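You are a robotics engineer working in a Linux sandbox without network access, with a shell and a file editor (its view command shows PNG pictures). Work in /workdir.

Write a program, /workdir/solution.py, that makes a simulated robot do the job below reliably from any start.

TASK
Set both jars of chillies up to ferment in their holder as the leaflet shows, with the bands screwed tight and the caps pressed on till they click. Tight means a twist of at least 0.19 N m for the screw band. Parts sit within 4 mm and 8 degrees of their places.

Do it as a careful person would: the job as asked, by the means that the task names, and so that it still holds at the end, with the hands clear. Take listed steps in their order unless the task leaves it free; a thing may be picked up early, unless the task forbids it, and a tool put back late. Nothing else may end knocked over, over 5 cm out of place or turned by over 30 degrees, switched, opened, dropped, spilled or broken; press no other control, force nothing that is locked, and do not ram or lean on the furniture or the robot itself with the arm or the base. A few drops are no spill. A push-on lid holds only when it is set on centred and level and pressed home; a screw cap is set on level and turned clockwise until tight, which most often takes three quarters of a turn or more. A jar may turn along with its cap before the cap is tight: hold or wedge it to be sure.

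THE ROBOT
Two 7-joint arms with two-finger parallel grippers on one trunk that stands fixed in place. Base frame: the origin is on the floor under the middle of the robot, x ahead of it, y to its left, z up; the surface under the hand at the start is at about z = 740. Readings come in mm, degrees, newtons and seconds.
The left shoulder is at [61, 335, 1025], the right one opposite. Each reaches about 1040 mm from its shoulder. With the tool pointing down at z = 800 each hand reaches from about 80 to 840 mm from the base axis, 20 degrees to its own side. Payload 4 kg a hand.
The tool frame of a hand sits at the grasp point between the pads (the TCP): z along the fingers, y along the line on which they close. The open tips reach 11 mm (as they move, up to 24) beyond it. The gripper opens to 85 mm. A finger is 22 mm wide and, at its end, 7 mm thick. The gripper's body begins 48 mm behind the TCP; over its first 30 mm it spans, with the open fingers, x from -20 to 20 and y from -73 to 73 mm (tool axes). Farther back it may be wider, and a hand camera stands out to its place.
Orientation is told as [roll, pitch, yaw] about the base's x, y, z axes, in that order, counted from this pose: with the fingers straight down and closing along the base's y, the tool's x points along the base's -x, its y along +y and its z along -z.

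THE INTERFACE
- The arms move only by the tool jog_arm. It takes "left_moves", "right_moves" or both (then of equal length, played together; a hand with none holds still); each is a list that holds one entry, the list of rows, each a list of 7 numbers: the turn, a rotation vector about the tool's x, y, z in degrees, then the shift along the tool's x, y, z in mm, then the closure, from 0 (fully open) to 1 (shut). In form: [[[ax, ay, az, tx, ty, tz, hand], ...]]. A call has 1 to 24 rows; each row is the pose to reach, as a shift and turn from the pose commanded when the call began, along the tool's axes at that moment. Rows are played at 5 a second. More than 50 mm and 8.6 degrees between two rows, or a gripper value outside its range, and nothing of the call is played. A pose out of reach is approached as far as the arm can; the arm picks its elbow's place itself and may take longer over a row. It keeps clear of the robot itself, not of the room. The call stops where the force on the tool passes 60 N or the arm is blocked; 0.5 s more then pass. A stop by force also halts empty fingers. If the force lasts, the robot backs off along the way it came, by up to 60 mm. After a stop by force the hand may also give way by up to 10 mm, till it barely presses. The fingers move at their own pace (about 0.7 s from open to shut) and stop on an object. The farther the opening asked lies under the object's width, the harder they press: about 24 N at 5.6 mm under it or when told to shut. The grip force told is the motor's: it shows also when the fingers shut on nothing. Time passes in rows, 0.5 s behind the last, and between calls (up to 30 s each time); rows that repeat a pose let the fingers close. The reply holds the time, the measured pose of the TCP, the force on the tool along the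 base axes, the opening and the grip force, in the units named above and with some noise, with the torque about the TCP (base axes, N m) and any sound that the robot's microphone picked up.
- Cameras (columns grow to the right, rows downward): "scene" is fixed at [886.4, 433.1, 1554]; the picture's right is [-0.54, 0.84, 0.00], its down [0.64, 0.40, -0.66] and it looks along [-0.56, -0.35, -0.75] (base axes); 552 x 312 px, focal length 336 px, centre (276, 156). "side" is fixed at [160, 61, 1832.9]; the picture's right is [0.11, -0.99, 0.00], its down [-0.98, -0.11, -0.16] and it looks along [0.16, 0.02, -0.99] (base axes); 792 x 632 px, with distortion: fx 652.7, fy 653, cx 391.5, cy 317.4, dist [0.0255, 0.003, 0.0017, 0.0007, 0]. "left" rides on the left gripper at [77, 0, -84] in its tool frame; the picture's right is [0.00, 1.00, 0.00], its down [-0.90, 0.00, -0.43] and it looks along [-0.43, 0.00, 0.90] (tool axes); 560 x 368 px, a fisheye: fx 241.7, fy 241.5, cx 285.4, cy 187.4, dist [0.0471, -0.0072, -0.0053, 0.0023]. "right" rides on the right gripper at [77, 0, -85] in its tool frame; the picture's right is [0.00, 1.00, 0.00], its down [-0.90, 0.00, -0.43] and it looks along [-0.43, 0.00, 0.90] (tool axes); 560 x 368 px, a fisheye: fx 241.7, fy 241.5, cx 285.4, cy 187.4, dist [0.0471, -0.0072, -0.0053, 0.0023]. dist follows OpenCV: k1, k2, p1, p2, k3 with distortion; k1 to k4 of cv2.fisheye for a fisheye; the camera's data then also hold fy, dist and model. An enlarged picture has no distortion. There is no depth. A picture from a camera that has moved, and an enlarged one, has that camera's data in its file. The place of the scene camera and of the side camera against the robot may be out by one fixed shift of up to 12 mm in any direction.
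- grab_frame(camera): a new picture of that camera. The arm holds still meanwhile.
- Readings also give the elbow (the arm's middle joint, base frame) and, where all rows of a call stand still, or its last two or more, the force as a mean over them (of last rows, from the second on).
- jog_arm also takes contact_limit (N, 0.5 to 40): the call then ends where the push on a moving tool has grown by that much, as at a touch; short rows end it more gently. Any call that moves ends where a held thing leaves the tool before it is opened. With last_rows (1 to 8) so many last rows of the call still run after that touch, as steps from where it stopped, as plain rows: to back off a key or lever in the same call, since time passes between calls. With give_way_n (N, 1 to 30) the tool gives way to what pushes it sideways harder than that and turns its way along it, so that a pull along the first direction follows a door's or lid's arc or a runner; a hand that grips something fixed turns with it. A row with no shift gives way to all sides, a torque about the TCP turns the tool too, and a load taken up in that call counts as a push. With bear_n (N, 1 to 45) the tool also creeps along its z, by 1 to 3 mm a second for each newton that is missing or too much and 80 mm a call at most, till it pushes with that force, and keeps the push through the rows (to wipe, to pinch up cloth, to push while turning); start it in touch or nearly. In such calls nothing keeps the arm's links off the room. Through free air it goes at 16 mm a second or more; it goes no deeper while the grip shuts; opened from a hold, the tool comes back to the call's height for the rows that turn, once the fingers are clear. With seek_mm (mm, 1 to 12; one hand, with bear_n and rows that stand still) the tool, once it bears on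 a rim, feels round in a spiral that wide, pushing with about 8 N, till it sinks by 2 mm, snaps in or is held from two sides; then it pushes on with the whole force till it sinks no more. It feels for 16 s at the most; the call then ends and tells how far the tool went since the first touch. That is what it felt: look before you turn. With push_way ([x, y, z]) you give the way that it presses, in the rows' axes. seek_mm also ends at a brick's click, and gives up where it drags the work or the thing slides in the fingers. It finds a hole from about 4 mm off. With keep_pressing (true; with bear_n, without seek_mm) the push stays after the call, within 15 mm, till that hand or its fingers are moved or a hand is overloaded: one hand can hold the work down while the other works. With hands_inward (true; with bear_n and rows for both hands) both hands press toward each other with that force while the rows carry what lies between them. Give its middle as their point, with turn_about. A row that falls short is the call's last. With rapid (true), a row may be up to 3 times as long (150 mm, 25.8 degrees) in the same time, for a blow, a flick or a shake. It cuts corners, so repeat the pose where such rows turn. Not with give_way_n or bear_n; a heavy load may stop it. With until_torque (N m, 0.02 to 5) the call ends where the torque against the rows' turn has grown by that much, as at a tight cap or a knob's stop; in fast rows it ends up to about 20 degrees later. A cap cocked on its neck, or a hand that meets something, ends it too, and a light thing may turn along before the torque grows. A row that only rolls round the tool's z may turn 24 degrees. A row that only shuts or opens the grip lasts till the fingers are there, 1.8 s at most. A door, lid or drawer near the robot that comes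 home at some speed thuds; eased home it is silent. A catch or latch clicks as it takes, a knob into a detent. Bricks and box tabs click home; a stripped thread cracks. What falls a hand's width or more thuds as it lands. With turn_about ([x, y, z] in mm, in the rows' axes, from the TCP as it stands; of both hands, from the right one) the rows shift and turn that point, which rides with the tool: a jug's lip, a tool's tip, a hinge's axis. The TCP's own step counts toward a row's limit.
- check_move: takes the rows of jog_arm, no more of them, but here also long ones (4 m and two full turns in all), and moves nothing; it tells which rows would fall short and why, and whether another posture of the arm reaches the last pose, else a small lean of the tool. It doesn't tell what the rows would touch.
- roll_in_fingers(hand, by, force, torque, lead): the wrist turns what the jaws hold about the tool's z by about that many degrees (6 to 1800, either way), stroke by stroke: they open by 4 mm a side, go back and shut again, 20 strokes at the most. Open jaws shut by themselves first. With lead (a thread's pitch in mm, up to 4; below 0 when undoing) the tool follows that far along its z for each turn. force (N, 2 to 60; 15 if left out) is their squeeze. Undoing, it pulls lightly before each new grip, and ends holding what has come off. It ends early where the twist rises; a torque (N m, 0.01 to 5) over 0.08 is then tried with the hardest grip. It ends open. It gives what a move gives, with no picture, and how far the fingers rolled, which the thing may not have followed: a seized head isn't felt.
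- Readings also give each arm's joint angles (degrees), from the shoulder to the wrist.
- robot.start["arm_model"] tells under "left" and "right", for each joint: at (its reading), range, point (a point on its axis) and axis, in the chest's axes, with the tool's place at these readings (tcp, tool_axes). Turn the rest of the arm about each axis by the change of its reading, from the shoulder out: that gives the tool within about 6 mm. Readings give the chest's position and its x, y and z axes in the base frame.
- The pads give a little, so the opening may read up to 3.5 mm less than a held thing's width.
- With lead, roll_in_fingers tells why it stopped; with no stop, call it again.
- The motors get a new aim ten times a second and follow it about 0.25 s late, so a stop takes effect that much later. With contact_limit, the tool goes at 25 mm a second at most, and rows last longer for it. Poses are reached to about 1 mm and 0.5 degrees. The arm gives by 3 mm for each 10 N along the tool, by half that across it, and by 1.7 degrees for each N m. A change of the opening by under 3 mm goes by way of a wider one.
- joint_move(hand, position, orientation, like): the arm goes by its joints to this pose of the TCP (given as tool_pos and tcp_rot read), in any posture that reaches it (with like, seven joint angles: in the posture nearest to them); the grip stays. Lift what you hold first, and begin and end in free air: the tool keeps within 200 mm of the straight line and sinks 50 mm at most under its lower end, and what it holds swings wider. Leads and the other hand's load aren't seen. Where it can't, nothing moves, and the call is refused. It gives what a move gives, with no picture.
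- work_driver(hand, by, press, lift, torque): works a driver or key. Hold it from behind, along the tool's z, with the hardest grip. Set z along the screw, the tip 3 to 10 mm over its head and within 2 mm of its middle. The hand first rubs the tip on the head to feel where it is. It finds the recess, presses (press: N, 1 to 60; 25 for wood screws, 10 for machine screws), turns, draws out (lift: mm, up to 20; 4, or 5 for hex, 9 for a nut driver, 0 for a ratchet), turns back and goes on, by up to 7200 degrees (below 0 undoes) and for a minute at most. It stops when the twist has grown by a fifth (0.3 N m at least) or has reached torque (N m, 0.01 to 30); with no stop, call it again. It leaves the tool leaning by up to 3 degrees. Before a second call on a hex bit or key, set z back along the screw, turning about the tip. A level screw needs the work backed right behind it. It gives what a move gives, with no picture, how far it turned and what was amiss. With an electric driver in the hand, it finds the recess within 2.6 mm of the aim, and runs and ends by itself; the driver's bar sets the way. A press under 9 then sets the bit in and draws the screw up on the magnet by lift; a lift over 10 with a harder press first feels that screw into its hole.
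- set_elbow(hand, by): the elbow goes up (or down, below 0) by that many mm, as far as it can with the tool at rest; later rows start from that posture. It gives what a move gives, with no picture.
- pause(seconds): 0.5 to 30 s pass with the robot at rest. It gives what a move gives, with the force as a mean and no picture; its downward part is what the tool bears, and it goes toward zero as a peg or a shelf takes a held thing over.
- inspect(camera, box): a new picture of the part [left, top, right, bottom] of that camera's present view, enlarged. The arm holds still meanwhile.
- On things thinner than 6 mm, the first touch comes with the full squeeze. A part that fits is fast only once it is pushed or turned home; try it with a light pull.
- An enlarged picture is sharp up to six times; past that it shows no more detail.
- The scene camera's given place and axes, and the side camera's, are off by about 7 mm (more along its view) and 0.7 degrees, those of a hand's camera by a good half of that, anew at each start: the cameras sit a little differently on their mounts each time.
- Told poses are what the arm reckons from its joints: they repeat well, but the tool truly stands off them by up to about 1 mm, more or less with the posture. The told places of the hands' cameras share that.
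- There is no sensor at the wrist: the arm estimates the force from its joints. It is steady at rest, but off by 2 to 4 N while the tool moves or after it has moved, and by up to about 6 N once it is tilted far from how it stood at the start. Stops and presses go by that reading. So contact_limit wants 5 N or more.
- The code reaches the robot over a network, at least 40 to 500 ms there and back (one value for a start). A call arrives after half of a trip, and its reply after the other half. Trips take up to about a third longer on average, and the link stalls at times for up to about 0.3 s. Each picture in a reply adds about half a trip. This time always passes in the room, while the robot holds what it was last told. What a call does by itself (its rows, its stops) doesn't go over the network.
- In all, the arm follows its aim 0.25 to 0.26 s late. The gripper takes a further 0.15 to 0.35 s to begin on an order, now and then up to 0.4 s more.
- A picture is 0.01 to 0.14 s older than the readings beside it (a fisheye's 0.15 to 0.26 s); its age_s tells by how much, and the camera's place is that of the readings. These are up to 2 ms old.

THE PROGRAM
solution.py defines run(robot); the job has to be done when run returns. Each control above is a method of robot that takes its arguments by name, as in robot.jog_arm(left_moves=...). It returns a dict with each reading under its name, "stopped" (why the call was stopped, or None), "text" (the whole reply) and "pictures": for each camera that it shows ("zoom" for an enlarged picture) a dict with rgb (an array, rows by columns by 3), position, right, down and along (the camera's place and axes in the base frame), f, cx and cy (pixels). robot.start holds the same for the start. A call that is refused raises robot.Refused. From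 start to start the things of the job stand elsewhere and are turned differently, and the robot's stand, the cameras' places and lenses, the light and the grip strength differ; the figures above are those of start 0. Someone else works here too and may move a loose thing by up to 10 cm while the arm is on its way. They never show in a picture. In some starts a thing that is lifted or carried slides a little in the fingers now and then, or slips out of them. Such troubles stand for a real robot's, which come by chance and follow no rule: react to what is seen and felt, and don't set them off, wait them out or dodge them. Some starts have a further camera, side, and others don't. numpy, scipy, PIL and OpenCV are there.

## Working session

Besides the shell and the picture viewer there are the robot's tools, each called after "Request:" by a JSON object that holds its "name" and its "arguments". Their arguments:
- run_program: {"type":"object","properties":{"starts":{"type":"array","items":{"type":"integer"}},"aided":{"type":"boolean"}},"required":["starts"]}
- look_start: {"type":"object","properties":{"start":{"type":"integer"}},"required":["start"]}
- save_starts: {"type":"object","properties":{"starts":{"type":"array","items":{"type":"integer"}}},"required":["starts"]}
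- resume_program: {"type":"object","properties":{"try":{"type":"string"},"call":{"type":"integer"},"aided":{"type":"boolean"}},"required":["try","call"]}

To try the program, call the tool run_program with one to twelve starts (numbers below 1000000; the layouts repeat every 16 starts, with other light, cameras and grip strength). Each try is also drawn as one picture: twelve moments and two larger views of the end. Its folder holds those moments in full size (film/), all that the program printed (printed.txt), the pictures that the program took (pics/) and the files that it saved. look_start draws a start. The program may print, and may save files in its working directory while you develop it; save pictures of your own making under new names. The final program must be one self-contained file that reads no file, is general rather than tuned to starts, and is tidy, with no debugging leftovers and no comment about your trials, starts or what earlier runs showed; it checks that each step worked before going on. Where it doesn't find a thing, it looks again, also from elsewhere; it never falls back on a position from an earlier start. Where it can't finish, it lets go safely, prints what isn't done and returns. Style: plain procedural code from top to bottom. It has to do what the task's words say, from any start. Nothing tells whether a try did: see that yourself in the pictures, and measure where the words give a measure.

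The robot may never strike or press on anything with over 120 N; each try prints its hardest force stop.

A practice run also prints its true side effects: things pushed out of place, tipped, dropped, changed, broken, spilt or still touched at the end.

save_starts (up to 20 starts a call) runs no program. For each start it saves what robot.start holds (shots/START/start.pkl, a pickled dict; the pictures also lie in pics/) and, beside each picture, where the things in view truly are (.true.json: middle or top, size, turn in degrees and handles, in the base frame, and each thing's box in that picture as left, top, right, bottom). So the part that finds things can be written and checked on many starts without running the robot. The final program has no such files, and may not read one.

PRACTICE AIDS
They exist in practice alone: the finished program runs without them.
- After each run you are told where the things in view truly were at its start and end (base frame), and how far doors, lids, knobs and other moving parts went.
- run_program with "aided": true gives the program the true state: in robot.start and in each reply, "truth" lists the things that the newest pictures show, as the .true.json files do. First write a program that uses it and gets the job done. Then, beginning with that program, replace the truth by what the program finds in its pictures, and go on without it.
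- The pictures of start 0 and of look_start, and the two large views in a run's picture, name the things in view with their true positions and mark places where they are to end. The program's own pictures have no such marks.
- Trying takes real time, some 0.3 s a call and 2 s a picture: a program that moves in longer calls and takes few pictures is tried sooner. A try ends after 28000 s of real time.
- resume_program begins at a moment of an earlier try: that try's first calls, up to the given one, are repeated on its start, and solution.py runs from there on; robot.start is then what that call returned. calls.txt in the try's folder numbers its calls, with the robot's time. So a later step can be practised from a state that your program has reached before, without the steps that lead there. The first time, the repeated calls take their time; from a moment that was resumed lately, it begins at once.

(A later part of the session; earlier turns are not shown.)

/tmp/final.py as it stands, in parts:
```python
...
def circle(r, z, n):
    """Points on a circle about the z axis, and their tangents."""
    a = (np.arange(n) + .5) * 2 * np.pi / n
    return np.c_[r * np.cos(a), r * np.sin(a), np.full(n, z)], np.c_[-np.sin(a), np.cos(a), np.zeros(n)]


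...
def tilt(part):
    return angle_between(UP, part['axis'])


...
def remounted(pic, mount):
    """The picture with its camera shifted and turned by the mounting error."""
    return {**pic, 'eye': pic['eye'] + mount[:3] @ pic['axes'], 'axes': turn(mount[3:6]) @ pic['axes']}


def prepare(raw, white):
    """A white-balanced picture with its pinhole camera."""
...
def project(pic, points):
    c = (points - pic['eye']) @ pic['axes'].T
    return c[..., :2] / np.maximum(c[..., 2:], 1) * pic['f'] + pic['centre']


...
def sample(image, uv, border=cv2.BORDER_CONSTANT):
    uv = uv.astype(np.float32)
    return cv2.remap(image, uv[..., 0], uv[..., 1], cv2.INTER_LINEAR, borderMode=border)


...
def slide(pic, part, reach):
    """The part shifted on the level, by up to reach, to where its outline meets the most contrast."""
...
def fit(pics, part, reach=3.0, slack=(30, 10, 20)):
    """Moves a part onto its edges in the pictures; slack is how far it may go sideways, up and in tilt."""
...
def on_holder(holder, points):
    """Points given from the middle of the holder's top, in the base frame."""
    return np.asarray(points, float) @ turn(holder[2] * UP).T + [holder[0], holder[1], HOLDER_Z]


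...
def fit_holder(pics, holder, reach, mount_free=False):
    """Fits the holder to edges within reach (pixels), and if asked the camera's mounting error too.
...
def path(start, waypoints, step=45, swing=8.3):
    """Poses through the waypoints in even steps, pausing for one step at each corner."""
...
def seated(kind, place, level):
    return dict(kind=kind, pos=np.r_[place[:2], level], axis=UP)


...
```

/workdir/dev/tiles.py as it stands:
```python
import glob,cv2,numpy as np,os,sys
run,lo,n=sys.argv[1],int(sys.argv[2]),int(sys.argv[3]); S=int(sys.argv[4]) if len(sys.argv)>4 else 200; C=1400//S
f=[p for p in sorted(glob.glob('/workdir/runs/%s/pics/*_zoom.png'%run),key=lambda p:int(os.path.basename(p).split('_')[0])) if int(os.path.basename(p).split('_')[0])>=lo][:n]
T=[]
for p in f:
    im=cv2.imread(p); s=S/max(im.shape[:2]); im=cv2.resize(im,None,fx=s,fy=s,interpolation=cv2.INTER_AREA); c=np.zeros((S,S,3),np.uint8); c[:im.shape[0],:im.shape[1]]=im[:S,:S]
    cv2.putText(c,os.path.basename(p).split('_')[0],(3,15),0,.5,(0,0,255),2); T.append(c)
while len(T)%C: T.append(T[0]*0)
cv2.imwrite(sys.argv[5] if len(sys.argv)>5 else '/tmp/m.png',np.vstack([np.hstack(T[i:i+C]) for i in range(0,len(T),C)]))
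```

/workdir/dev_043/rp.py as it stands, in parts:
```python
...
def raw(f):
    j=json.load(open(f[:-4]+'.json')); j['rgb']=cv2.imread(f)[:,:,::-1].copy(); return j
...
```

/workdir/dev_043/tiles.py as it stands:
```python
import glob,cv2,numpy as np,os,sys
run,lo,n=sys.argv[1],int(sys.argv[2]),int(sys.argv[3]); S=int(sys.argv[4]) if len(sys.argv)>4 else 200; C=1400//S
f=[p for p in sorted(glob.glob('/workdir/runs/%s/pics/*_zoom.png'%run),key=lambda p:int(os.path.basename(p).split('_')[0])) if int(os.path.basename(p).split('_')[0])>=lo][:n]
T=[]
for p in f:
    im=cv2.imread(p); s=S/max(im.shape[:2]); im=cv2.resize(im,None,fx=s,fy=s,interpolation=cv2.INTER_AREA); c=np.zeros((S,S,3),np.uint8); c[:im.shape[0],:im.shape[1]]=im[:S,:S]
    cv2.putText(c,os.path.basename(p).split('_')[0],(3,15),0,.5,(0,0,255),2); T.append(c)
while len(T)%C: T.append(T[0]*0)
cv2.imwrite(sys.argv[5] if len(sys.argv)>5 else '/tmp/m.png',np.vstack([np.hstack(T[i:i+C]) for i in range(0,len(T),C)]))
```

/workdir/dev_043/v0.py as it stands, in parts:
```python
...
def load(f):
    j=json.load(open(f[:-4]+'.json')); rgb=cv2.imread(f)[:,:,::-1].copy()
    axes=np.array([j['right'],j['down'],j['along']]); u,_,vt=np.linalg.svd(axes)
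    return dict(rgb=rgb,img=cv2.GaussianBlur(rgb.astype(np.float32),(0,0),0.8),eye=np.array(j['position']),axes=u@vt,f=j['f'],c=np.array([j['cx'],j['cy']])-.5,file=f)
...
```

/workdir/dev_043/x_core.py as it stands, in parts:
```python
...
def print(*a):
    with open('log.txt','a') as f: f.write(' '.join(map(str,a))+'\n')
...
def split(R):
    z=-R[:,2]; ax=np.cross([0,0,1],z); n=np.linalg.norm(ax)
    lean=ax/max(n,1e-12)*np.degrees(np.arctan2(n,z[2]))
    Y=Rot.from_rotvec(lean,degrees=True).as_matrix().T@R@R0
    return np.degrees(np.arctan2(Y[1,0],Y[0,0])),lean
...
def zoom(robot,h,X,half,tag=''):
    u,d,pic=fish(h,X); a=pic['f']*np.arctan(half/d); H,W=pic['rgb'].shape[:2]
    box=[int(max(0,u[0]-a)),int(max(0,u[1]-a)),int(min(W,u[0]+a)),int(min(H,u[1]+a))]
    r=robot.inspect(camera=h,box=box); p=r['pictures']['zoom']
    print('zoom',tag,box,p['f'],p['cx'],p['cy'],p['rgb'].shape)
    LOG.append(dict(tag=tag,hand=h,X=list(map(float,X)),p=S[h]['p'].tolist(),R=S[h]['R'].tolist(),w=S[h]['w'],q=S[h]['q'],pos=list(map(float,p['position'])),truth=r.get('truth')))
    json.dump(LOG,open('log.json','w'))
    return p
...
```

Request:
{"name": "run_program", "arguments": {"starts": [221,222,223,224,225,226,227,228,229,231]}}

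```text
start 221: the program ran to its end; ended at 560 s after 304 calls; force stops 0; side effects: none; picture: runs/047_start221/film.png
truly, at the start (base frame, mm): red chilli jar middle [532.0, 532.0, 800.0], turned -148.0 degrees; pickling weight middle [615.0, 308.0, 763.0], turned -173.0 degrees; grommet lid middle [650.0, 433.0, 757.0], turned 61.0 degrees; airlock cup middle [400.0, 141.0, 783.0], turned 31.0 degrees; airlock bell middle [608.0, 181.0, 768.0], turned 173.0 degrees; green chilli jar middle [367.0, -175.0, 800.0], turned 74.0 degrees; pickling weight middle [663.0, -100.0, 753.0], turned 77.0 degrees; grommet lid middle [440.0, -10.0, 762.0], turned 95.0 degrees; airlock cup middle [360.0, -54.0, 783.0], turned 131.0 degrees; airlock bell middle [533.0, -193.0, 768.0], turned -118.0 degrees; screw band middle [398.0, 446.0, 758.0], turned 116.0 degrees; airlock cap middle [312.0, 302.0, 756.0], turned -78.0 degrees; screw band middle [296.0, 130.0, 755.0], turned -159.0 degrees; airlock cap middle [319.0, 48.0, 756.0], turned -153.0 degrees; jar holder middle [520.0, 160.0, 765.0], turned -90.0 degrees; blue prep board middle [470.0, 160.0, 753.0], turned -90.0 degrees
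truly, at the end (base frame, mm): red chilli jar middle [520.0, 214.0, 812.0], turned -81.0 degrees; pickling weight middle [522.0, 215.0, 845.0], turned 10.0 degrees; grommet lid middle [520.0, 214.0, 868.0], turned -117.0 degrees; airlock cup middle [520.0, 214.0, 898.0], turned 31.0 degrees; airlock bell middle [521.0, 214.0, 910.0], turned -33.0 degrees; green chilli jar middle [531.0, -18.0, 779.0], turned 179.0 degrees; pickling weight middle [663.0, -100.0, 753.0], turned 77.0 degrees; grommet lid middle [440.0, -10.0, 762.0], turned 95.0 degrees; airlock cup middle [360.0, -54.0, 783.0], turned 131.0 degrees; airlock bell middle [533.0, -193.0, 768.0], turned -118.0 degrees; screw band middle [520.0, 214.0, 860.0], turned -120.0 degrees; airlock cap middle [520.0, 214.0, 928.0], turned -79.0 degrees; screw band middle [296.0, 130.0, 755.0], turned -159.0 degrees; airlock cap middle [319.0, 48.0, 756.0], turned -154.0 degrees; red drumette middle [620.0, -412.0, 758.0], turned 176.0 degrees; yellow drumette middle [620.0, -349.0, 759.0], turned -2.0 degrees
green jar: the green jar slipped out of the fingers
Not done: green jar: the jar and all after it are not in place

start 222: the program ran to its end; ended at 844 s after 531 calls; force stops 0; side effects: none; picture: runs/047_start222/film.png
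truly, at the start (base frame, mm): red chilli jar middle [394.0, 282.0, 800.0], turned 159.0 degrees; pickling weight middle [476.0, 306.0, 763.0], turned -106.0 degrees; grommet lid middle [671.0, 470.0, 762.0], turned 174.0 degrees; airlock cup middle [337.0, 172.0, 773.0], turned -156.0 degrees; airlock bell middle [672.0, 83.0, 768.0], turned -10.0 degrees; green chilli jar middle [430.0, -23.0, 800.0], turned 0.0 degrees; pickling weight middle [576.0, -177.0, 763.0], turned -15.0 degrees; grommet lid middle [427.0, -228.0, 762.0], turned 62.0 degrees; airlock cup middle [615.0, 285.0, 783.0], turned -15.0 degrees; airlock bell middle [511.0, -101.0, 768.0], turned 131.0 degrees; screw band middle [579.0, 438.0, 758.0], turned 40.0 degrees; airlock cap middle [419.0, 459.0, 756.0], turned 31.0 degrees; screw band middle [642.0, -256.0, 758.0], turned 151.0 degrees; airlock cap middle [580.0, -61.0, 756.0], turned -34.0 degrees; jar holder middle [570.0, 110.0, 765.0], turned -90.0 degrees; blue prep board middle [520.0, 110.0, 753.0], turned -90.0 degrees
truly, at the end (base frame, mm): red chilli jar middle [569.0, 165.0, 812.0], turned 79.0 degrees; pickling weight middle [570.0, 163.0, 845.0], turned 177.0 degrees; grommet lid middle [569.0, 166.0, 868.0], turned 91.0 degrees; airlock cup middle [570.0, 56.0, 898.0], turned -9.0 degrees; airlock bell middle [570.0, 166.0, 910.0], turned -13.0 degrees; green chilli jar middle [570.0, 56.0, 812.0], turned -163.0 degrees; pickling weight middle [570.0, 55.0, 845.0], turned 7.0 degrees; grommet lid middle [570.0, 55.0, 868.0], turned -10.0 degrees; airlock cup middle [569.0, 165.0, 898.0], turned -15.0 degrees; airlock bell middle [570.0, 56.0, 910.0], turned 128.0 degrees; screw band middle [569.0, 165.0, 860.0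], turned 110.0 degrees; airlock cap middle [569.0, 165.0, 928.0], turned 32.0 degrees; screw band middle [570.0, 56.0, 860.0], turned -30.0 degrees; airlock cap middle [570.0, 56.0, 928.0], turned -35.0 degrees; yellow drumette middle [670.0, -399.0, 759.0], turned -2.0 degrees; red drumette middle [670.0, -462.0, 758.0], turned 176.0 degrees
green jar: the green jar is not where it was
green jar: the band does not go into its place
Not done: red jar: the band may not be tight; green jar: the band may not be tight

start 223: the program ran to its end; ended at 699 s after 444 calls; force stops 0; side effects: none; picture: runs/047_start223/film.png
truly, at the start (base frame, mm): red chilli jar middle [429.0, 246.0, 800.0], turned 136.0 degrees; pickling weight middle [409.0, 414.0, 763.0], turned 77.0 degrees; grommet lid middle [467.0, 22.0, 762.0], turned -45.0 degrees; airlock cup middle [622.0, -36.0, 783.0], turned -147.0 degrees; airlock bell middle [670.0, 285.0, 768.0], turned -5.0 degrees; green chilli jar middle [541.0, -249.0, 800.0], turned 94.0 degrees; pickling weight middle [559.0, -135.0, 763.0], turned -157.0 degrees; grommet lid middle [351.0, 102.0, 759.0], turned 94.0 degrees; airlock cup middle [457.0, 105.0, 783.0], turned -132.0 degrees; airlock bell middle [328.0, -115.0, 758.0], turned 27.0 degrees; screw band middle [710.0, 418.0, 748.0], turned 7.0 degrees; airlock cap middle [518.0, 373.0, 756.0], turned -106.0 degrees; screw band middle [372.0, -200.0, 758.0], turned -14.0 degrees; airlock cap middle [362.0, -28.0, 756.0], turned 80.0 degrees; jar holder middle [570.0, 110.0, 765.0], turned -90.0 degrees; blue prep board middle [520.0, 110.0, 753.0], turned -90.0 degrees
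truly, at the end (base frame, mm): red chilli jar middle [570.0, 165.0, 812.0], turned -143.0 degrees; pickling weight middle [569.0, 165.0, 845.0], turned 70.0 degrees; grommet lid middle [569.0, 56.0, 868.0], turned -23.0 degrees; airlock cup middle [569.0, 56.0, 898.0], turned -134.0 degrees; airlock bell middle [570.0, 165.0, 910.0], turned 149.0 degrees; green chilli jar middle [569.0, 55.0, 812.0], turned -2.0 degrees; pickling weight middle [570.0, 55.0, 845.0], turned -164.0 degrees; grommet lid middle [570.0, 165.0, 868.0], turned 87.0 degrees; airlock cup middle [569.0, 166.0, 898.0], turned -146.0 degrees; airlock bell middle [571.0, 55.0, 910.0], turned 30.0 degrees; screw band middle [570.0, 165.0, 860.0], turned -3.0 degrees; airlock cap middle [569.0, 166.0, 928.0], turned -105.0 degrees; screw band middle [569.0, 55.0, 860.0], turned 125.0 degrees; airlock cap middle [569.0, 56.0, 928.0], turned 77.0 degrees; yellow drumette middle [670.0, -399.0, 759.0], turned -2.0 degrees; red drumette middle [670.0, -462.0, 758.0], turned 176.0 degrees
Both jars are set up.

start 224: the program ran to its end; ended at 873 s after 485 calls; force stops 0; side effects: none; picture: runs/047_start224/film.png
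truly, at the start (base frame, mm): red chilli jar middle [574.0, 419.0, 800.0], turned -80.0 degrees; pickling weight middle [516.0, 245.0, 763.0], turned -114.0 degrees; grommet lid middle [392.0, 280.0, 762.0], turned 71.0 degrees; airlock cup middle [296.0, 355.0, 783.0], turned 150.0 degrees; airlock bell middle [302.0, -46.0, 768.0], turned 36.0 degrees; green chilli jar middle [547.0, -173.0, 800.0], turned -94.0 degrees; pickling weight middle [242.0, -85.0, 758.0], turned -125.0 degrees; grommet lid middle [302.0, -276.0, 762.0], turned -58.0 degrees; airlock cup middle [291.0, 38.0, 783.0], turned 103.0 degrees; airlock bell middle [238.0, -145.0, 750.0], turned 89.0 degrees; screw band middle [292.0, 249.0, 758.0], turned -12.0 degrees; airlock cap middle [275.0, 174.0, 756.0], turned 75.0 degrees; screw band middle [341.0, -168.0, 758.0], turned 38.0 degrees; airlock cap middle [564.0, -264.0, 756.0], turned -38.0 degrees; jar holder middle [470.0, 60.0, 765.0], turned -90.0 degrees; blue prep board middle [420.0, 60.0, 753.0], turned -90.0 degrees
truly, at the end (base frame, mm): red chilli jar middle [470.0, 116.0, 812.0], turned -177.0 degrees; pickling weight middle [469.0, 116.0, 845.0], turned -124.0 degrees; grommet lid middle [470.0, 116.0, 868.0], turned 61.0 degrees; airlock cup middle [469.0, 116.0, 898.0], turned 165.0 degrees; airlock bell middle [470.0, 116.0, 910.0], turned 31.0 degrees; green chilli jar middle [469.0, 5.0, 812.0], turned 4.0 degrees; pickling weight middle [469.0, 4.0, 845.0], turned -136.0 degrees; grommet lid middle [470.0, 5.0, 868.0], turned -70.0 degrees; airlock cup middle [469.0, 5.0, 898.0], turned 58.0 degrees; airlock bell middle [470.0, 6.0, 910.0], turned -34.0 degrees; screw band middle [470.0, 116.0, 860.0],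 turned 111.0 degrees; airlock cap middle [469.0, 116.0, 928.0], turned 76.0 degrees; screw band middle [469.0, 5.0, 860.0], turned 174.0 degrees; airlock cap middle [469.0, 5.0, 928.0], turned -38.0 degrees; yellow drumette middle [570.0, -449.0, 759.0], turned -2.0 degrees; red drumette middle [570.0, -512.0, 758.0], turned 176.0 degrees
red jar: the weight has been moved
red jar: the weight is not where it was
Both jars are set up.

start 225: the program ran to its end; ended at 736 s after 452 calls; force stops 0; side effects: none; picture: runs/047_start225/film.png
truly, at the start (base frame, mm): red chilli jar middle [363.0, 358.0, 800.0], turned -66.0 degrees; pickling weight middle [544.0, 380.0, 763.0], turned 59.0 degrees; grommet lid middle [413.0, 102.0, 762.0], turned 111.0 degrees; airlock cup middle [342.0, 201.0, 783.0], turned -3.0 degrees; airlock bell middle [581.0, 147.0, 768.0], turned -137.0 degrees; green chilli jar middle [469.0, -282.0, 800.0], turned 54.0 degrees; pickling weight middle [575.0, -325.0, 763.0], turned -177.0 degrees; grommet lid middle [288.0, -282.0, 754.0], turned 114.0 degrees; airlock cup middle [285.0, -68.0, 773.0], turned -34.0 degrees; airlock bell middle [544.0, -122.0, 768.0], turned -109.0 degrees; screw band middle [507.0, 287.0, 758.0], turned 104.0 degrees; airlock cap middle [305.0, 139.0, 754.0], turned -61.0 degrees; screw band middle [648.0, -308.0, 754.0], turned -79.0 degrees; airlock cap middle [395.0, -198.0, 756.0], turned -56.0 degrees; jar holder middle [520.0, 10.0, 765.0], turned -90.0 degrees; blue prep board middle [470.0, 10.0, 753.0], turned -90.0 degrees
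truly, at the end (base frame, mm): red chilli jar middle [519.0, 66.0, 812.0], turned -163.0 degrees; pickling weight middle [519.0, 65.0, 845.0], turned 49.0 degrees; grommet lid middle [519.0, 65.0, 868.0], turned 88.0 degrees; airlock cup middle [519.0, 65.0, 898.0], turned 15.0 degrees; airlock bell middle [519.0, 65.0, 910.0], turned 166.0 degrees; green chilli jar middle [520.0, -45.0, 812.0], turned 126.0 degrees; pickling weight middle [519.0, -46.0, 845.0], turned 173.0 degrees; grommet lid middle [520.0, -45.0, 868.0], turned 94.0 degrees; airlock cup middle [520.0, -45.0, 898.0], turned -79.0 degrees; airlock bell middle [520.0, -44.0, 910.0], turned -32.0 degrees; screw band middle [519.0, 66.0, 860.0], turned -117.0 degrees; airlock cap middle [519.0, 65.0, 928.0], turned -29.0 degrees; screw band middle [520.0, -45.0, 860.0], turned 37.0 degrees; airlock cap middle [520.0, -45.0, 928.0], turned -56.0 degrees; yellow drumette middle [620.0, -499.0, 759.0], turned -2.0 degrees; brown drumette middle [620.0, -438.0, 758.0], turned -176.0 degrees
red jar: the red jar has been moved
red jar: the red jar is not where it was
Both jars are set up.

start 226: the program ran to its end; ended at 671 s after 443 calls; force stops 0; side effects: none; picture: runs/047_start226/film.png
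truly, at the start (base frame, mm): red chilli jar middle [568.0, 323.0, 800.0], turned 71.0 degrees; pickling weight middle [544.0, 447.0, 761.0], turned -103.0 degrees; grommet lid middle [424.0, 229.0, 762.0], turned -43.0 degrees; airlock cup middle [432.0, 16.0, 783.0], turned -47.0 degrees; airlock bell middle [422.0, 112.0, 768.0], turned 36.0 degrees; green chilli jar middle [512.0, -258.0, 800.0], turned -10.0 degrees; pickling weight middle [595.0, -296.0, 763.0], turned -60.0 degrees; grommet lid middle [301.0, -153.0, 759.0], turned 15.0 degrees; airlock cup middle [377.0, -124.0, 783.0], turned -144.0 degrees; airlock bell middle [342.0, 155.0, 768.0], turned -18.0 degrees; screw band middle [298.0, 61.0, 755.0], turned -15.0 degrees; airlock cap middle [287.0, 323.0, 746.0], turned -46.0 degrees; screw band middle [472.0, -108.0, 758.0], turned -141.0 degrees; airlock cap middle [290.0, -232.0, 746.0], turned -127.0 degrees; jar holder middle [520.0, 60.0, 765.0], turned -90.0 degrees; blue prep board middle [470.0, 60.0, 753.0], turned -90.0 degrees
truly, at the end (base frame, mm): red chilli jar middle [519.0, 114.0, 812.0], turned -27.0 degrees; pickling weight middle [519.0, 114.0, 845.0], turned -37.0 degrees; grommet lid middle [519.0, 115.0, 868.0], turned -51.0 degrees; airlock cup middle [519.0, 115.0, 898.0], turned -2.0 degrees; airlock bell middle [520.0, 6.0, 910.0], turned -13.0 degrees; green chilli jar middle [519.0, 5.0, 812.0], turned 73.0 degrees; pickling weight middle [520.0, 5.0, 845.0], turned -64.0 degrees; grommet lid middle [520.0, 5.0, 868.0], turned -37.0 degrees; airlock cup middle [519.0, 6.0, 898.0], turned 171.0 degrees; airlock bell middle [519.0, 116.0, 910.0], turned -15.0 degrees; screw band middle [519.0, 114.0, 860.0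], turned 123.0 degrees; airlock cap middle [519.0, 115.0, 928.0], turned -47.0 degrees; screw band middle [519.0, 5.0, 860.0], turned 2.0 degrees; airlock cap middle [519.0, 6.0, 928.0], turned -127.0 degrees; yellow drumette middle [620.0, -449.0, 759.0], turned -2.0 degrees; red drumette middle [620.0, -512.0, 758.0], turned 176.0 degrees
Both jars are set up.

start 227: the program ran to its end; ended at 707 s after 456 calls; force stops 0; side effects: none; picture: runs/047_start227/film.png
truly, at the start (base frame, mm): red chilli jar middle [657.0, 444.0, 795.0], turned 171.0 degrees; pickling weight middle [603.0, 349.0, 763.0], turned -76.0 degrees; grommet lid middle [472.0, 525.0, 762.0], turned 118.0 degrees; airlock cup middle [439.0, 447.0, 783.0], turned 167.0 degrees; airlock bell middle [290.0, 208.0, 758.0], turned 63.0 degrees; green chilli jar middle [592.0, -24.0, 800.0], turned -105.0 degrees; pickling weight middle [530.0, -228.0, 760.0], turned 43.0 degrees; grommet lid middle [373.0, -63.0, 762.0], turned 156.0 degrees; airlock cup middle [548.0, 318.0, 783.0], turned -170.0 degrees; airlock bell middle [529.0, -25.0, 768.0], turned 80.0 degrees; screw band middle [421.0, 357.0, 758.0], turned -16.0 degrees; airlock cap middle [355.0, 442.0, 756.0], turned 38.0 degrees; screw band middle [397.0, -203.0, 758.0], turned -23.0 degrees; airlock cap middle [638.0, -147.0, 753.0], turned -111.0 degrees; jar holder middle [520.0, 160.0, 765.0], turned -90.0 degrees; blue prep board middle [470.0, 160.0, 753.0], turned -90.0 degrees
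truly, at the end (base frame, mm): red chilli jar middle [519.0, 215.0, 812.0], turned 157.0 degrees; pickling weight middle [519.0, 213.0, 845.0], turned 159.0 degrees; grommet lid middle [520.0, 215.0, 868.0], turned 104.0 degrees; airlock cup middle [519.0, 215.0, 898.0], turned 167.0 degrees; airlock bell middle [520.0, 215.0, 910.0], turned 59.0 degrees; green chilli jar middle [519.0, 105.0, 812.0], turned 158.0 degrees; pickling weight middle [519.0, 105.0, 845.0], turned -165.0 degrees; grommet lid middle [519.0, 104.0, 868.0], turned 174.0 degrees; airlock cup middle [520.0, 104.0, 898.0], turned -126.0 degrees; airlock bell middle [520.0, 105.0, 910.0], turned 76.0 degrees; screw band middle [519.0, 215.0, 860.0], turned 96.0 degrees; airlock cap middle [519.0, 215.0, 928.0], turned 39.0 degrees; screw band middle [519.0, 105.0, 860.0], turned 130.0 degrees; airlock cap middle [520.0, 104.0, 928.0], turned -84.0 degrees; red drumette middle [620.0, -412.0, 758.0], turned 176.0 degrees; yellow drumette middle [620.0, -349.0, 759.0], turned -2.0 degrees
green jar: the fingers did not close on the lid
green jar: the lid is not where it was
Both jars are set up.

start 228: the program ran to its end; ended at 752 s after 456 calls; force stops 0; side effects: none; picture: runs/047_start228/film.png
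truly, at the start (base frame, mm): red chilli jar middle [482.0, 432.0, 800.0], turned -81.0 degrees; pickling weight middle [474.0, 323.0, 763.0], turned 178.0 degrees; grommet lid middle [460.0, 238.0, 762.0], turned 131.0 degrees; airlock cup middle [382.0, 148.0, 783.0], turned -72.0 degrees; airlock bell middle [571.0, 18.0, 768.0], turned 177.0 degrees; green chilli jar middle [355.0, -140.0, 800.0], turned 103.0 degrees; pickling weight middle [415.0, -274.0, 763.0], turned 66.0 degrees; grommet lid middle [555.0, -34.0, 762.0], turned 1.0 degrees; airlock cup middle [470.0, -154.0, 783.0], turned -158.0 degrees; airlock bell middle [318.0, 175.0, 768.0], turned -93.0 degrees; screw band middle [311.0, 386.0, 758.0], turned -107.0 degrees; airlock cap middle [241.0, 180.0, 751.0], turned 8.0 degrees; screw band middle [334.0, -264.0, 758.0], turned -175.0 degrees; airlock cap middle [236.0, 85.0, 746.0], turned 10.0 degrees; jar holder middle [470.0, 60.0, 765.0], turned -90.0 degrees; blue prep board middle [420.0, 60.0, 753.0], turned -90.0 degrees
truly, at the end (base frame, mm): red chilli jar middle [470.0, 116.0, 812.0], turned 2.0 degrees; pickling weight middle [469.0, 116.0, 845.0], turned 170.0 degrees; grommet lid middle [469.0, 116.0, 868.0], turned 124.0 degrees; airlock cup middle [469.0, 116.0, 898.0], turned -13.0 degrees; airlock bell middle [469.0, 5.0, 910.0], turned -49.0 degrees; green chilli jar middle [469.0, 5.0, 812.0], turned -177.0 degrees; pickling weight middle [469.0, 5.0, 845.0], turned 55.0 degrees; grommet lid middle [469.0, 5.0, 868.0], turned 35.0 degrees; airlock cup middle [469.0, 5.0, 898.0], turned 157.0 degrees; airlock bell middle [469.0, 116.0, 910.0], turned -95.0 degrees; screw band middle [470.0, 116.0, 860.0], turned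 34.0 degrees; airlock cap middle [469.0, 116.0, 928.0], turned 38.0 degrees; screw band middle [469.0, 5.0, 860.0], turned -38.0 degrees; airlock cap middle [469.0, 5.0, 928.0], turned 11.0 degrees; yellow drumette middle [570.0, -449.0, 759.0], turned -2.0 degrees; red drumette middle [570.0, -512.0, 758.0], turned 176.0 degrees
Both jars are set up.

start 229: the program ran to its end; ended at 681 s after 417 calls; force stops 0; side effects: none; picture: runs/047_start229/film.png
truly, at the start (base frame, mm): red chilli jar middle [642.0, 344.0, 800.0], turned -26.0 degrees; pickling weight middle [675.0, 457.0, 763.0], turned 107.0 degrees; grommet lid middle [361.0, 144.0, 762.0], turned -95.0 degrees; airlock cup middle [475.0, 265.0, 783.0], turned -99.0 degrees; airlock bell middle [669.0, 164.0, 768.0], turned 19.0 degrees; green chilli jar middle [634.0, -40.0, 800.0], turned 144.0 degrees; pickling weight middle [630.0, -159.0, 763.0], turned 165.0 degrees; grommet lid middle [537.0, 6.0, 762.0], turned 17.0 degrees; airlock cup middle [349.0, 287.0, 773.0], turned -154.0 degrees; airlock bell middle [345.0, 213.0, 758.0], turned 62.0 degrees; screw band middle [405.0, 398.0, 758.0], turned 124.0 degrees; airlock cap middle [489.0, 363.0, 756.0], turned 28.0 degrees; screw band middle [420.0, -73.0, 758.0], turned 164.0 degrees; airlock cap middle [421.0, -192.0, 756.0], turned -127.0 degrees; jar holder middle [570.0, 160.0, 765.0], turned -90.0 degrees; blue prep board middle [520.0, 160.0, 753.0], turned -90.0 degrees
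truly, at the end (base frame, mm): red chilli jar middle [569.0, 214.0, 812.0], turned -32.0 degrees; pickling weight middle [569.0, 214.0, 845.0], turned 97.0 degrees; grommet lid middle [570.0, 214.0, 868.0], turned -101.0 degrees; airlock cup middle [569.0, 106.0, 898.0], turned -100.0 degrees; airlock bell middle [569.0, 106.0, 910.0], turned -37.0 degrees; green chilli jar middle [570.0, 105.0, 812.0], turned 46.0 degrees; pickling weight middle [569.0, 104.0, 845.0], turned -110.0 degrees; grommet lid middle [569.0, 106.0, 868.0], turned -5.0 degrees; airlock cup middle [569.0, 214.0, 898.0], turned -154.0 degrees; airlock bell middle [570.0, 215.0, 910.0], turned 58.0 degrees; screw band middle [569.0, 214.0, 860.0], turned -95.0 degrees; airlock cap middle [569.0, 214.0, 928.0], turned 28.0 degrees; screw band middle [570.0, 105.0, 860.0], turned -57.0 degrees; airlock cap middle [569.0, 106.0, 928.0], turned -128.0 degrees; red drumette middle [670.0, -412.0, 758.0], turned 176.0 degrees; yellow drumette middle [670.0, -349.0, 759.0], turned -2.0 degrees
Both jars are set up.

start 231: the program ran to its end; ended at 798 s after 451 calls; force stops 0; side effects: none; picture: runs/047_start231/film.png
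truly, at the start (base frame, mm): red chilli jar middle [286.0, 260.0, 795.0], turned 72.0 degrees; pickling weight middle [386.0, 132.0, 763.0], turned 163.0 degrees; grommet lid middle [523.0, 336.0, 762.0], turned 1.0 degrees; airlock cup middle [616.0, 45.0, 783.0], turned -19.0 degrees; airlock bell middle [328.0, -148.0, 768.0], turned -27.0 degrees; green chilli jar middle [546.0, -395.0, 800.0], turned -146.0 degrees; pickling weight middle [429.0, -74.0, 763.0], turned -9.0 degrees; grommet lid middle [574.0, -282.0, 762.0], turned 162.0 degrees; airlock cup middle [313.0, 69.0, 783.0], turned -57.0 degrees; airlock bell middle [312.0, -272.0, 768.0], turned 12.0 degrees; screw band middle [560.0, 243.0, 758.0], turned 116.0 degrees; airlock cap middle [419.0, 287.0, 756.0], turned -154.0 degrees; screw band middle [391.0, -260.0, 758.0], turned -78.0 degrees; airlock cap middle [318.0, -335.0, 756.0], turned -70.0 degrees; brown drumette middle [620.0, -488.0, 758.0], turned -176.0 degrees; jar holder middle [520.0, -40.0, 765.0], turned -90.0 degrees
truly, at the end (base frame, mm): red chilli jar middle [519.0, 15.0, 812.0], turned 72.0 degrees; pickling weight middle [520.0, 13.0, 845.0], turned 150.0 degrees; grommet lid middle [519.0, 16.0, 868.0], turned -28.0 degrees; airlock cup middle [519.0, -96.0, 898.0], turned 86.0 degrees; airlock bell middle [519.0, 15.0, 910.0], turned -30.0 degrees; green chilli jar middle [519.0, -95.0, 812.0], turned 116.0 degrees; pickling weight middle [519.0, -96.0, 845.0], turned 45.0 degrees; grommet lid middle [519.0, -96.0, 868.0], turned 150.0 degrees; airlock cup middle [519.0, 15.0, 898.0], turned -57.0 degrees; airlock bell middle [519.0, -96.0, 910.0], turned -33.0 degrees; screw band middle [519.0, 15.0, 860.0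], turned -113.0 degrees; airlock cap middle [519.0, 15.0, 928.0], turned -155.0 degrees; screw band middle [519.0, -95.0, 860.0], turned 62.0 degrees; airlock cap middle [519.0, -96.0, 928.0], turned -70.0 degrees; yellow drumette middle [620.0, -549.0, 759.0], turned -2.0 degrees; brown drumette middle [620.0, -488.0, 758.0], turned -176.0 degrees
Both jars are set up.
```

```bash
cd /workdir; ls runs/047_start222 | head; awk '$1>=195 && $1<=400 {printf "%s:%s:%s ", $1,$2,substr($4,1,1)}' runs/047_start222/calls.txt; echo; python3 - <<'E'
import glob,json,os
for f in sorted(glob.glob('/workdir/runs/047_start222/pics/*zoom.json'),key=lambda f:int(os.path.basename(f).split('_')[0])):
    n=int(os.path.basename(f).split('_')[0])
    if 215<n<460: print(n,[round(x) for x in json.load(open(f))['position']],end='; ')
E
python3 dev/tiles.py 047_start222 225 42 200 /tmp/m.png; python3 dev/tiles.py 047_start221 70 14 200 /tmp/m2.png
```

```text
calls.txt
film
film.png
pics
printed.txt
solution.py
195:298.8:j 196:302.6:j 197:302.8:i 198:303.1:i 199:305.2:j 200:306.3:j 201:308.0:j 202:309.9:j 203:311.2:j 204:312.9:j 205:313.0:i 206:317.2:j 207:318.9:j 208:319.2:c 209:322.8:j 210:323.0:i 211:323.4:i 212:324.5:c 213:326.0:j 214:326.2:i 215:328.2:j 216:329.7:j 217:330.8:j 218:334.9:j 219:335.1:i 220:335.7:i 221:337.6:j 222:337.7:i 223:338.0:i 224:340.0:j 225:341.1:j 226:343.1:j 227:344.8:j 228:346.0:j 229:347.7:j 230:347.9:i 231:348.5:c 232:351.8:j 233:352.0:i 234:352.4:i 235:353.2:c 236:354.9:j 237:355.0:i 238:357.3:j 239:359.3:j 240:360.3:j 241:364.0:j 242:364.2:i 243:364.8:i 244:366.8:j 245:367.9:j 246:370.2:j 247:371.7:j 248:373.0:j 249:374.7:j 250:374.9:i 251:376.6:j 252:379.0:j 253:380.6:j 254:382.8:j 255:390.2:j 256:392.1:j 257:393.2:j 258:397.7:j 259:399.2:j 260:401.4:j 261:408.9:j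 262:410.7:j 263:412.1:j 264:413.8:j 265:414.0:i 266:415.2:j 267:419.9:j 268:421.6:j 269:423.7:j 270:431.1:j 271:433.0:j 272:434.2:j 273:435.9:j 274:436.1:i 275:437.4:j 276:442.1:j 277:443.7:j 278:445.7:j 279:453.1:j 280:455.0:j 281:456.3:j 282:458.0:j 283:458.1:i 284:460.9:j 285:463.1:j 286:463.6:c 287:468.0:j 288:468.2:i 289:469.1:i 290:470.2:c 291:471.8:j 292:472.0:i 293:474.3:j 294:476.2:j 295:477.3:j 296:481.4:j 297:481.6:i 298:481.9:i 299:483.9:j 300:485.1:j 301:487.9:j 302:489.1:j 303:491.0:j 304:491.2:i 305:491.5:i 306:493.5:j 307:494.6:j 308:496.9:j 309:498.1:j 310:500.0:j 311:500.2:i 312:500.5:i 313:502.5:j 314:503.6:j 315:506.2:j 316:507.6:j 317:509.4:j 318:509.6:i 319:509.9:i 320:512.0:j 321:513.0:j 322:515.8:j 323:517.2:j 324:519.1:j 325:519.3:i 326:519.6:i 327:521.6:j 328:522.7:j 329:525.4:j 330:526.6:j 331:528.5:j 332:528.8:i 333:529.0:i 334:531.0:j 335:532.1:j 336:534.4:j 337:535.6:j 338:537.5:j 339:537.7:i 340:538.0:i 341:540.1:j 342:541.1:j 343:543.4:j 344:544.7:j 345:545.9:j 346:549.3:j 347:549.4:i 348:550.7:j 349:552.6:j 350:554.0:j 351:555.5:j 352:559.2:j 353:560.7:j 354:561.2:c 355:565.7:j 356:565.9:i 357:566.4:i 358:567.3:c 359:569.7:j 360:569.9:i 361:572.1:j 362:574.3:j 363:575.4:j 364:580.1:j 365:580.3:i 366:580.9:i 367:582.9:j 368:584.0:j 369:586.2:j 370:587.7:j 371:589.0:j 372:590.7:j 373:590.9:i 374:592.6:j 375:594.8:j 376:596.5:j 377:598.7:j 378:606.1:j 379:608.0:j 380:609.0:j 381:613.6:j 382:615.1:j 383:617.3:j 384:624.7:j 385:626.6:j 386:627.9:j 387:629.6:j 388:629.7:i 389:631.0:j 390:635.7:j 391:637.3:j 392:639.5:j 393:646.9:j 394:648.8:j 395:650.1:j 396:651.8:j 397:652.0:i 398:653.4:j 399:658.0:j 400:659.7:j 
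217 [639, 55, 1030]; 220 [504, -229, 944]; 221 [504, -229, 944]; 225 [503, -229, 896]; 230 [608, 54, 1021]; 231 [608, 54, 1021]; 239 [630, 56, 1035]; 244 [753, 474, 942]; 245 [753, 474, 943]; 249 [746, 467, 894]; 254 [608, 166, 1020]; 255 [608, 166, 1019]; 257 [608, 162, 1019]; 258 [608, 162, 1019]; 266 [630, 162, 1033]; 269 [660, 440, 942]; 270 [660, 441, 942]; 273 [654, 435, 883]; 279 [608, 162, 1025]; 280 [608, 162, 1025]; 287 [631, 161, 1027]; 304 [517, 128, 1020]; 314 [518, 128, 1020]; 324 [519, 126, 1020]; 329 [721, -255, 944]; 330 [720, -255, 944]; 333 [718, -256, 884]; 339 [608, 51, 1027]; 340 [608, 51, 1027]; 346 [609, 50, 1026]; 347 [609, 50, 1026]; 353 [609, 50, 1025]; 354 [609, 50, 1026]; 361 [608, 50, 1026]; 362 [608, 50, 1026]; 368 [608, 51, 1026]; 369 [609, 51, 1026]; 375 [609, 51, 1026]; 376 [609, 51, 1026]; 383 [608, 51, 1026]; 384 [608, 51, 1026]; 391 [518, -25, 882]; 401 [419, -98, 942]; 402 [419, -98, 942]; 405 [413, -95, 882]; 410 [608, 52, 1025]; 411 [608, 52, 1025]; 418 [631, 53, 1027]; 435 [512, 28, 1020]; 444 [513, 27, 1020]; 454 [513, 27, 1021]; 457 [268, 133, 958]; 458 [268, 133, 958]; 
```

View /tmp/m.png

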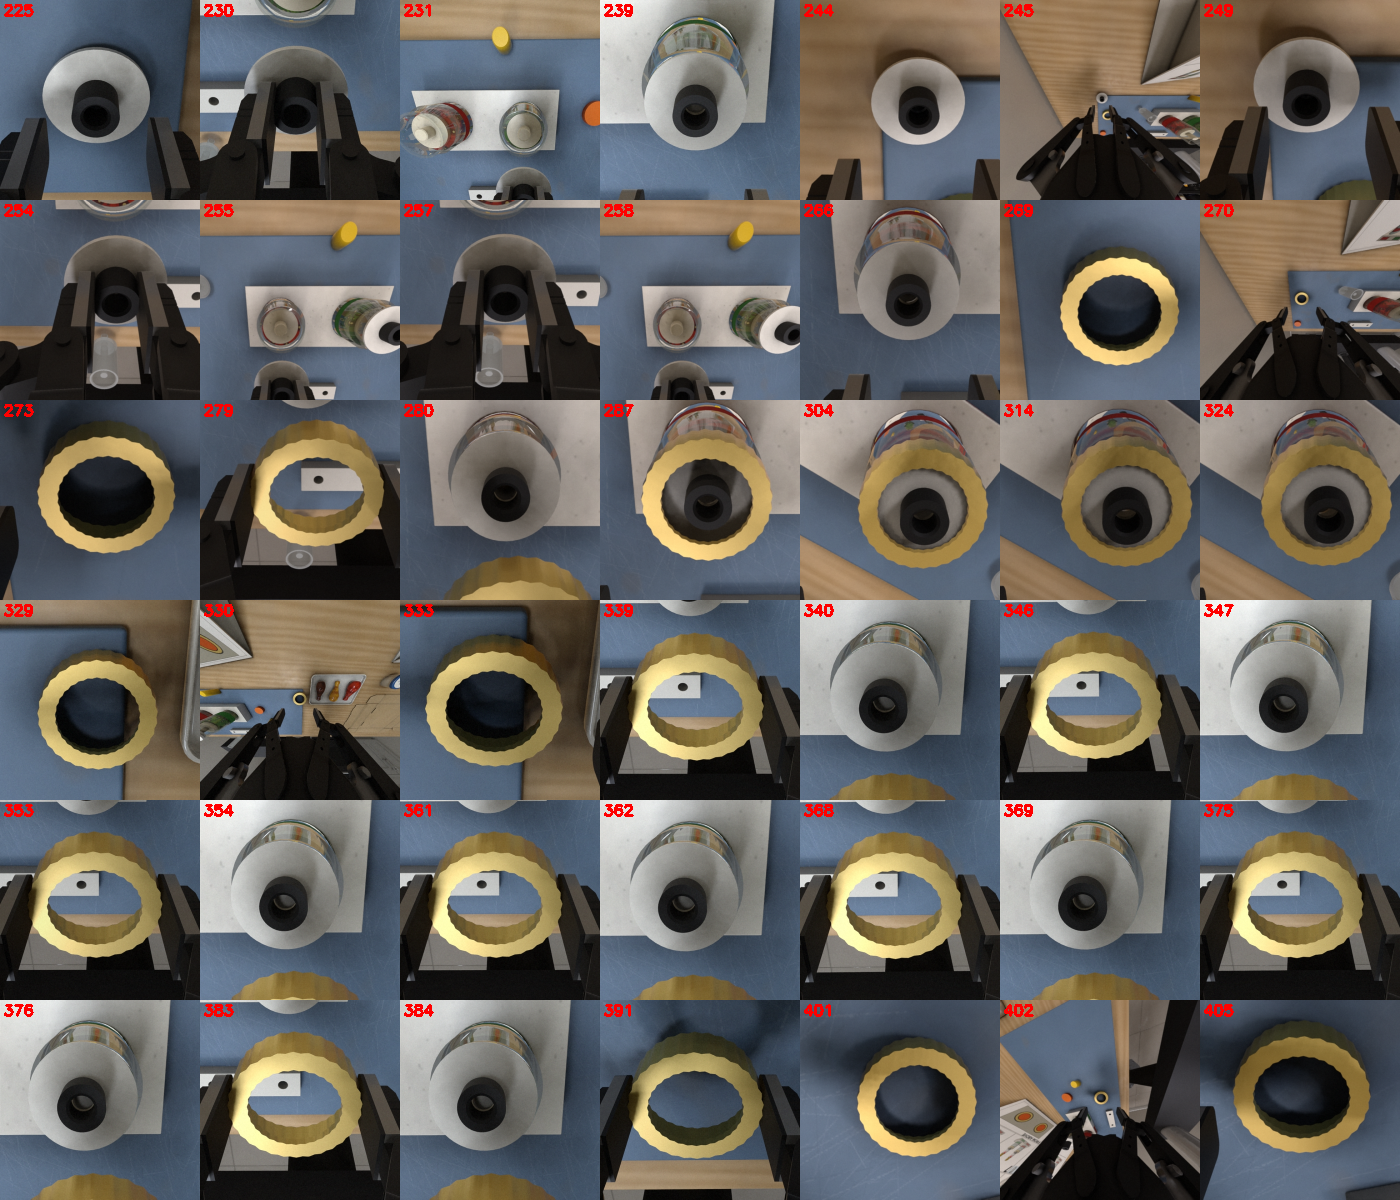

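View /workdir/runs/047_start221/film.png

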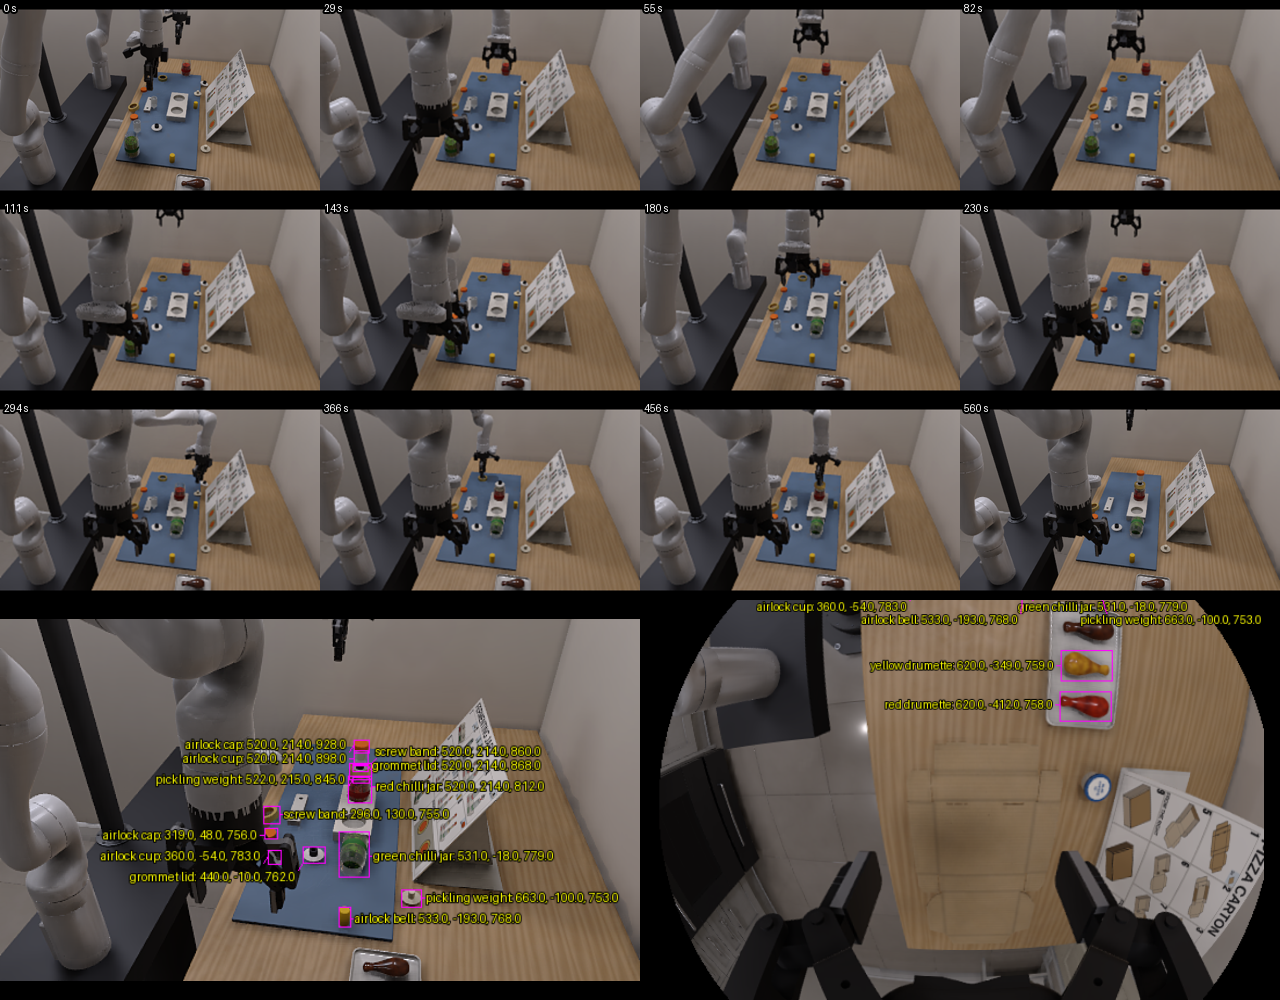

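```bash
cd /workdir && cat > /tmp/t4.py <<'E'
exec(open('/workdir/dev/rp.py').read())
D='/workdir/runs/047_start222/pics/'
F={int(os.path.basename(f).split('_')[0]):f for f in glob.glob(D+'*zoom.png')}
N=sorted(F); print([(n,np.round(json.load(open(F[n][:-4]+'.json'))['position']).astype(int).tolist()) for n in N[:22]])
W=np.full(3,200.)
def cal(ns):
    pics=[prepare(raw(F[n]),W) for n in ns]
    m,h,q=fit_holder(pics,[570,110,0],24,mount_free=True)
    patch=on_holder(h,circle(15,0,20)[0])[None]
    w=np.mean([np.median(sample(p['image'],project(remounted(p,m),patch))[0],0) for p in pics],0)
    print(ns,m,h,q); return m,200*w/w[1]
L=cal(N[1:6]); R=cal(N[9:14])
def P(n,c): return remounted(prepare(raw(F[n]),c[1]),c[0])
for n,c,y,z in ((287,L,165,858),(304,L,165,851.5),(324,L,165,851.5),(418,R,56,858),(435,R,56,851.5)):
    p=P(n,c); g=seated('band',[569.5,y],z); s=fit([p],slide(p,g,9),3,(30,3,4)); print(n,s['pos'],round(tilt(s),1),s['score'])
for n,c in ((231,R),(255,L),(258,L)): print(n,fit_holder([P(n,c)],[570,110,0],10)[1:])
for n,c,y in ((280,L,165),(340,R,56)):
    p=P(n,c); g=seated('grommet',[569.5,y],856); s=fit([p],slide(p,g,9),3,(30,.5,1)); print(n,s['pos'],s['score'])
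    s=fit([p],seated('grommet',[569.5,y-4.5],856),3,(30,.5,1)); print(n,s['pos'],s['score'])
E
timeout 100 python3 /tmp/t4.py; python3 dev/tiles.py 047_start222 0 21 200 /tmp/m.png
```

```text
[(8, [449, 178, 1184]), (11, [577, 228, 1090]), (13, [578, 192, 991]), (16, [654, 115, 991]), (18, [578, 39, 991]), (21, [577, 3, 1090]), (23, [393, 112, 1021]), (29, [524, 306, 1165]), (32, [523, 507, 1164]), (37, [575, 34, 992]), (39, [572, -5, 1091]), (42, [652, 112, 993]), (44, [537, 189, 1091]), (47, [575, 188, 992]), (51, [520, -84, 1165]), (53, [522, -285, 1166]), (56, [520, -84, 1165]), (57, [520, -84, 1165]), (59, [520, -84, 1165]), (60, [520, -84, 1165]), (61, [520, -84, 1165]), (62, [520, -84, 1165])]
[11, 13, 16, 18, 21] [-5.18  1.01  1.33  0.29  0.37  0.06] [569.28 111.33   0.15] 0.9962962962962963
[37, 39, 42, 44, 47] [ 2.47 -2.57  1.9   0.01  0.06 -0.11] [569.96 110.22   0.28] 1.0
287 [569.31 166.47 857.96] 0.6 0.9837889075279236
304 [570.1  166.02 852.77] 0.5 0.9425075054168701
324 [568.46 166.1  851.71] 0.3 0.9490634202957153
418 [573.6   48.53 856.02] 0.9 0.8410759
435 [563.13  61.4  850.56] 0.5 0.48152792
231 (array([569.6 , 110.55,   0.26]), np.float64(0.8240740740740741))
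255 (array([569.53, 111.68,   0.15]), np.float64(0.8009259259259259))
258 (array([569.56, 111.44,   0.14]), np.float64(0.75))
280 [569.83 165.93 856.01] 0.9650247097015381
280 [569.03 160.89 855.98] 0.2805033
340 [570.63  55.49 856.06] 0.9382236003875732
340 [568.4   52.11 856.01] 0.53640383
```

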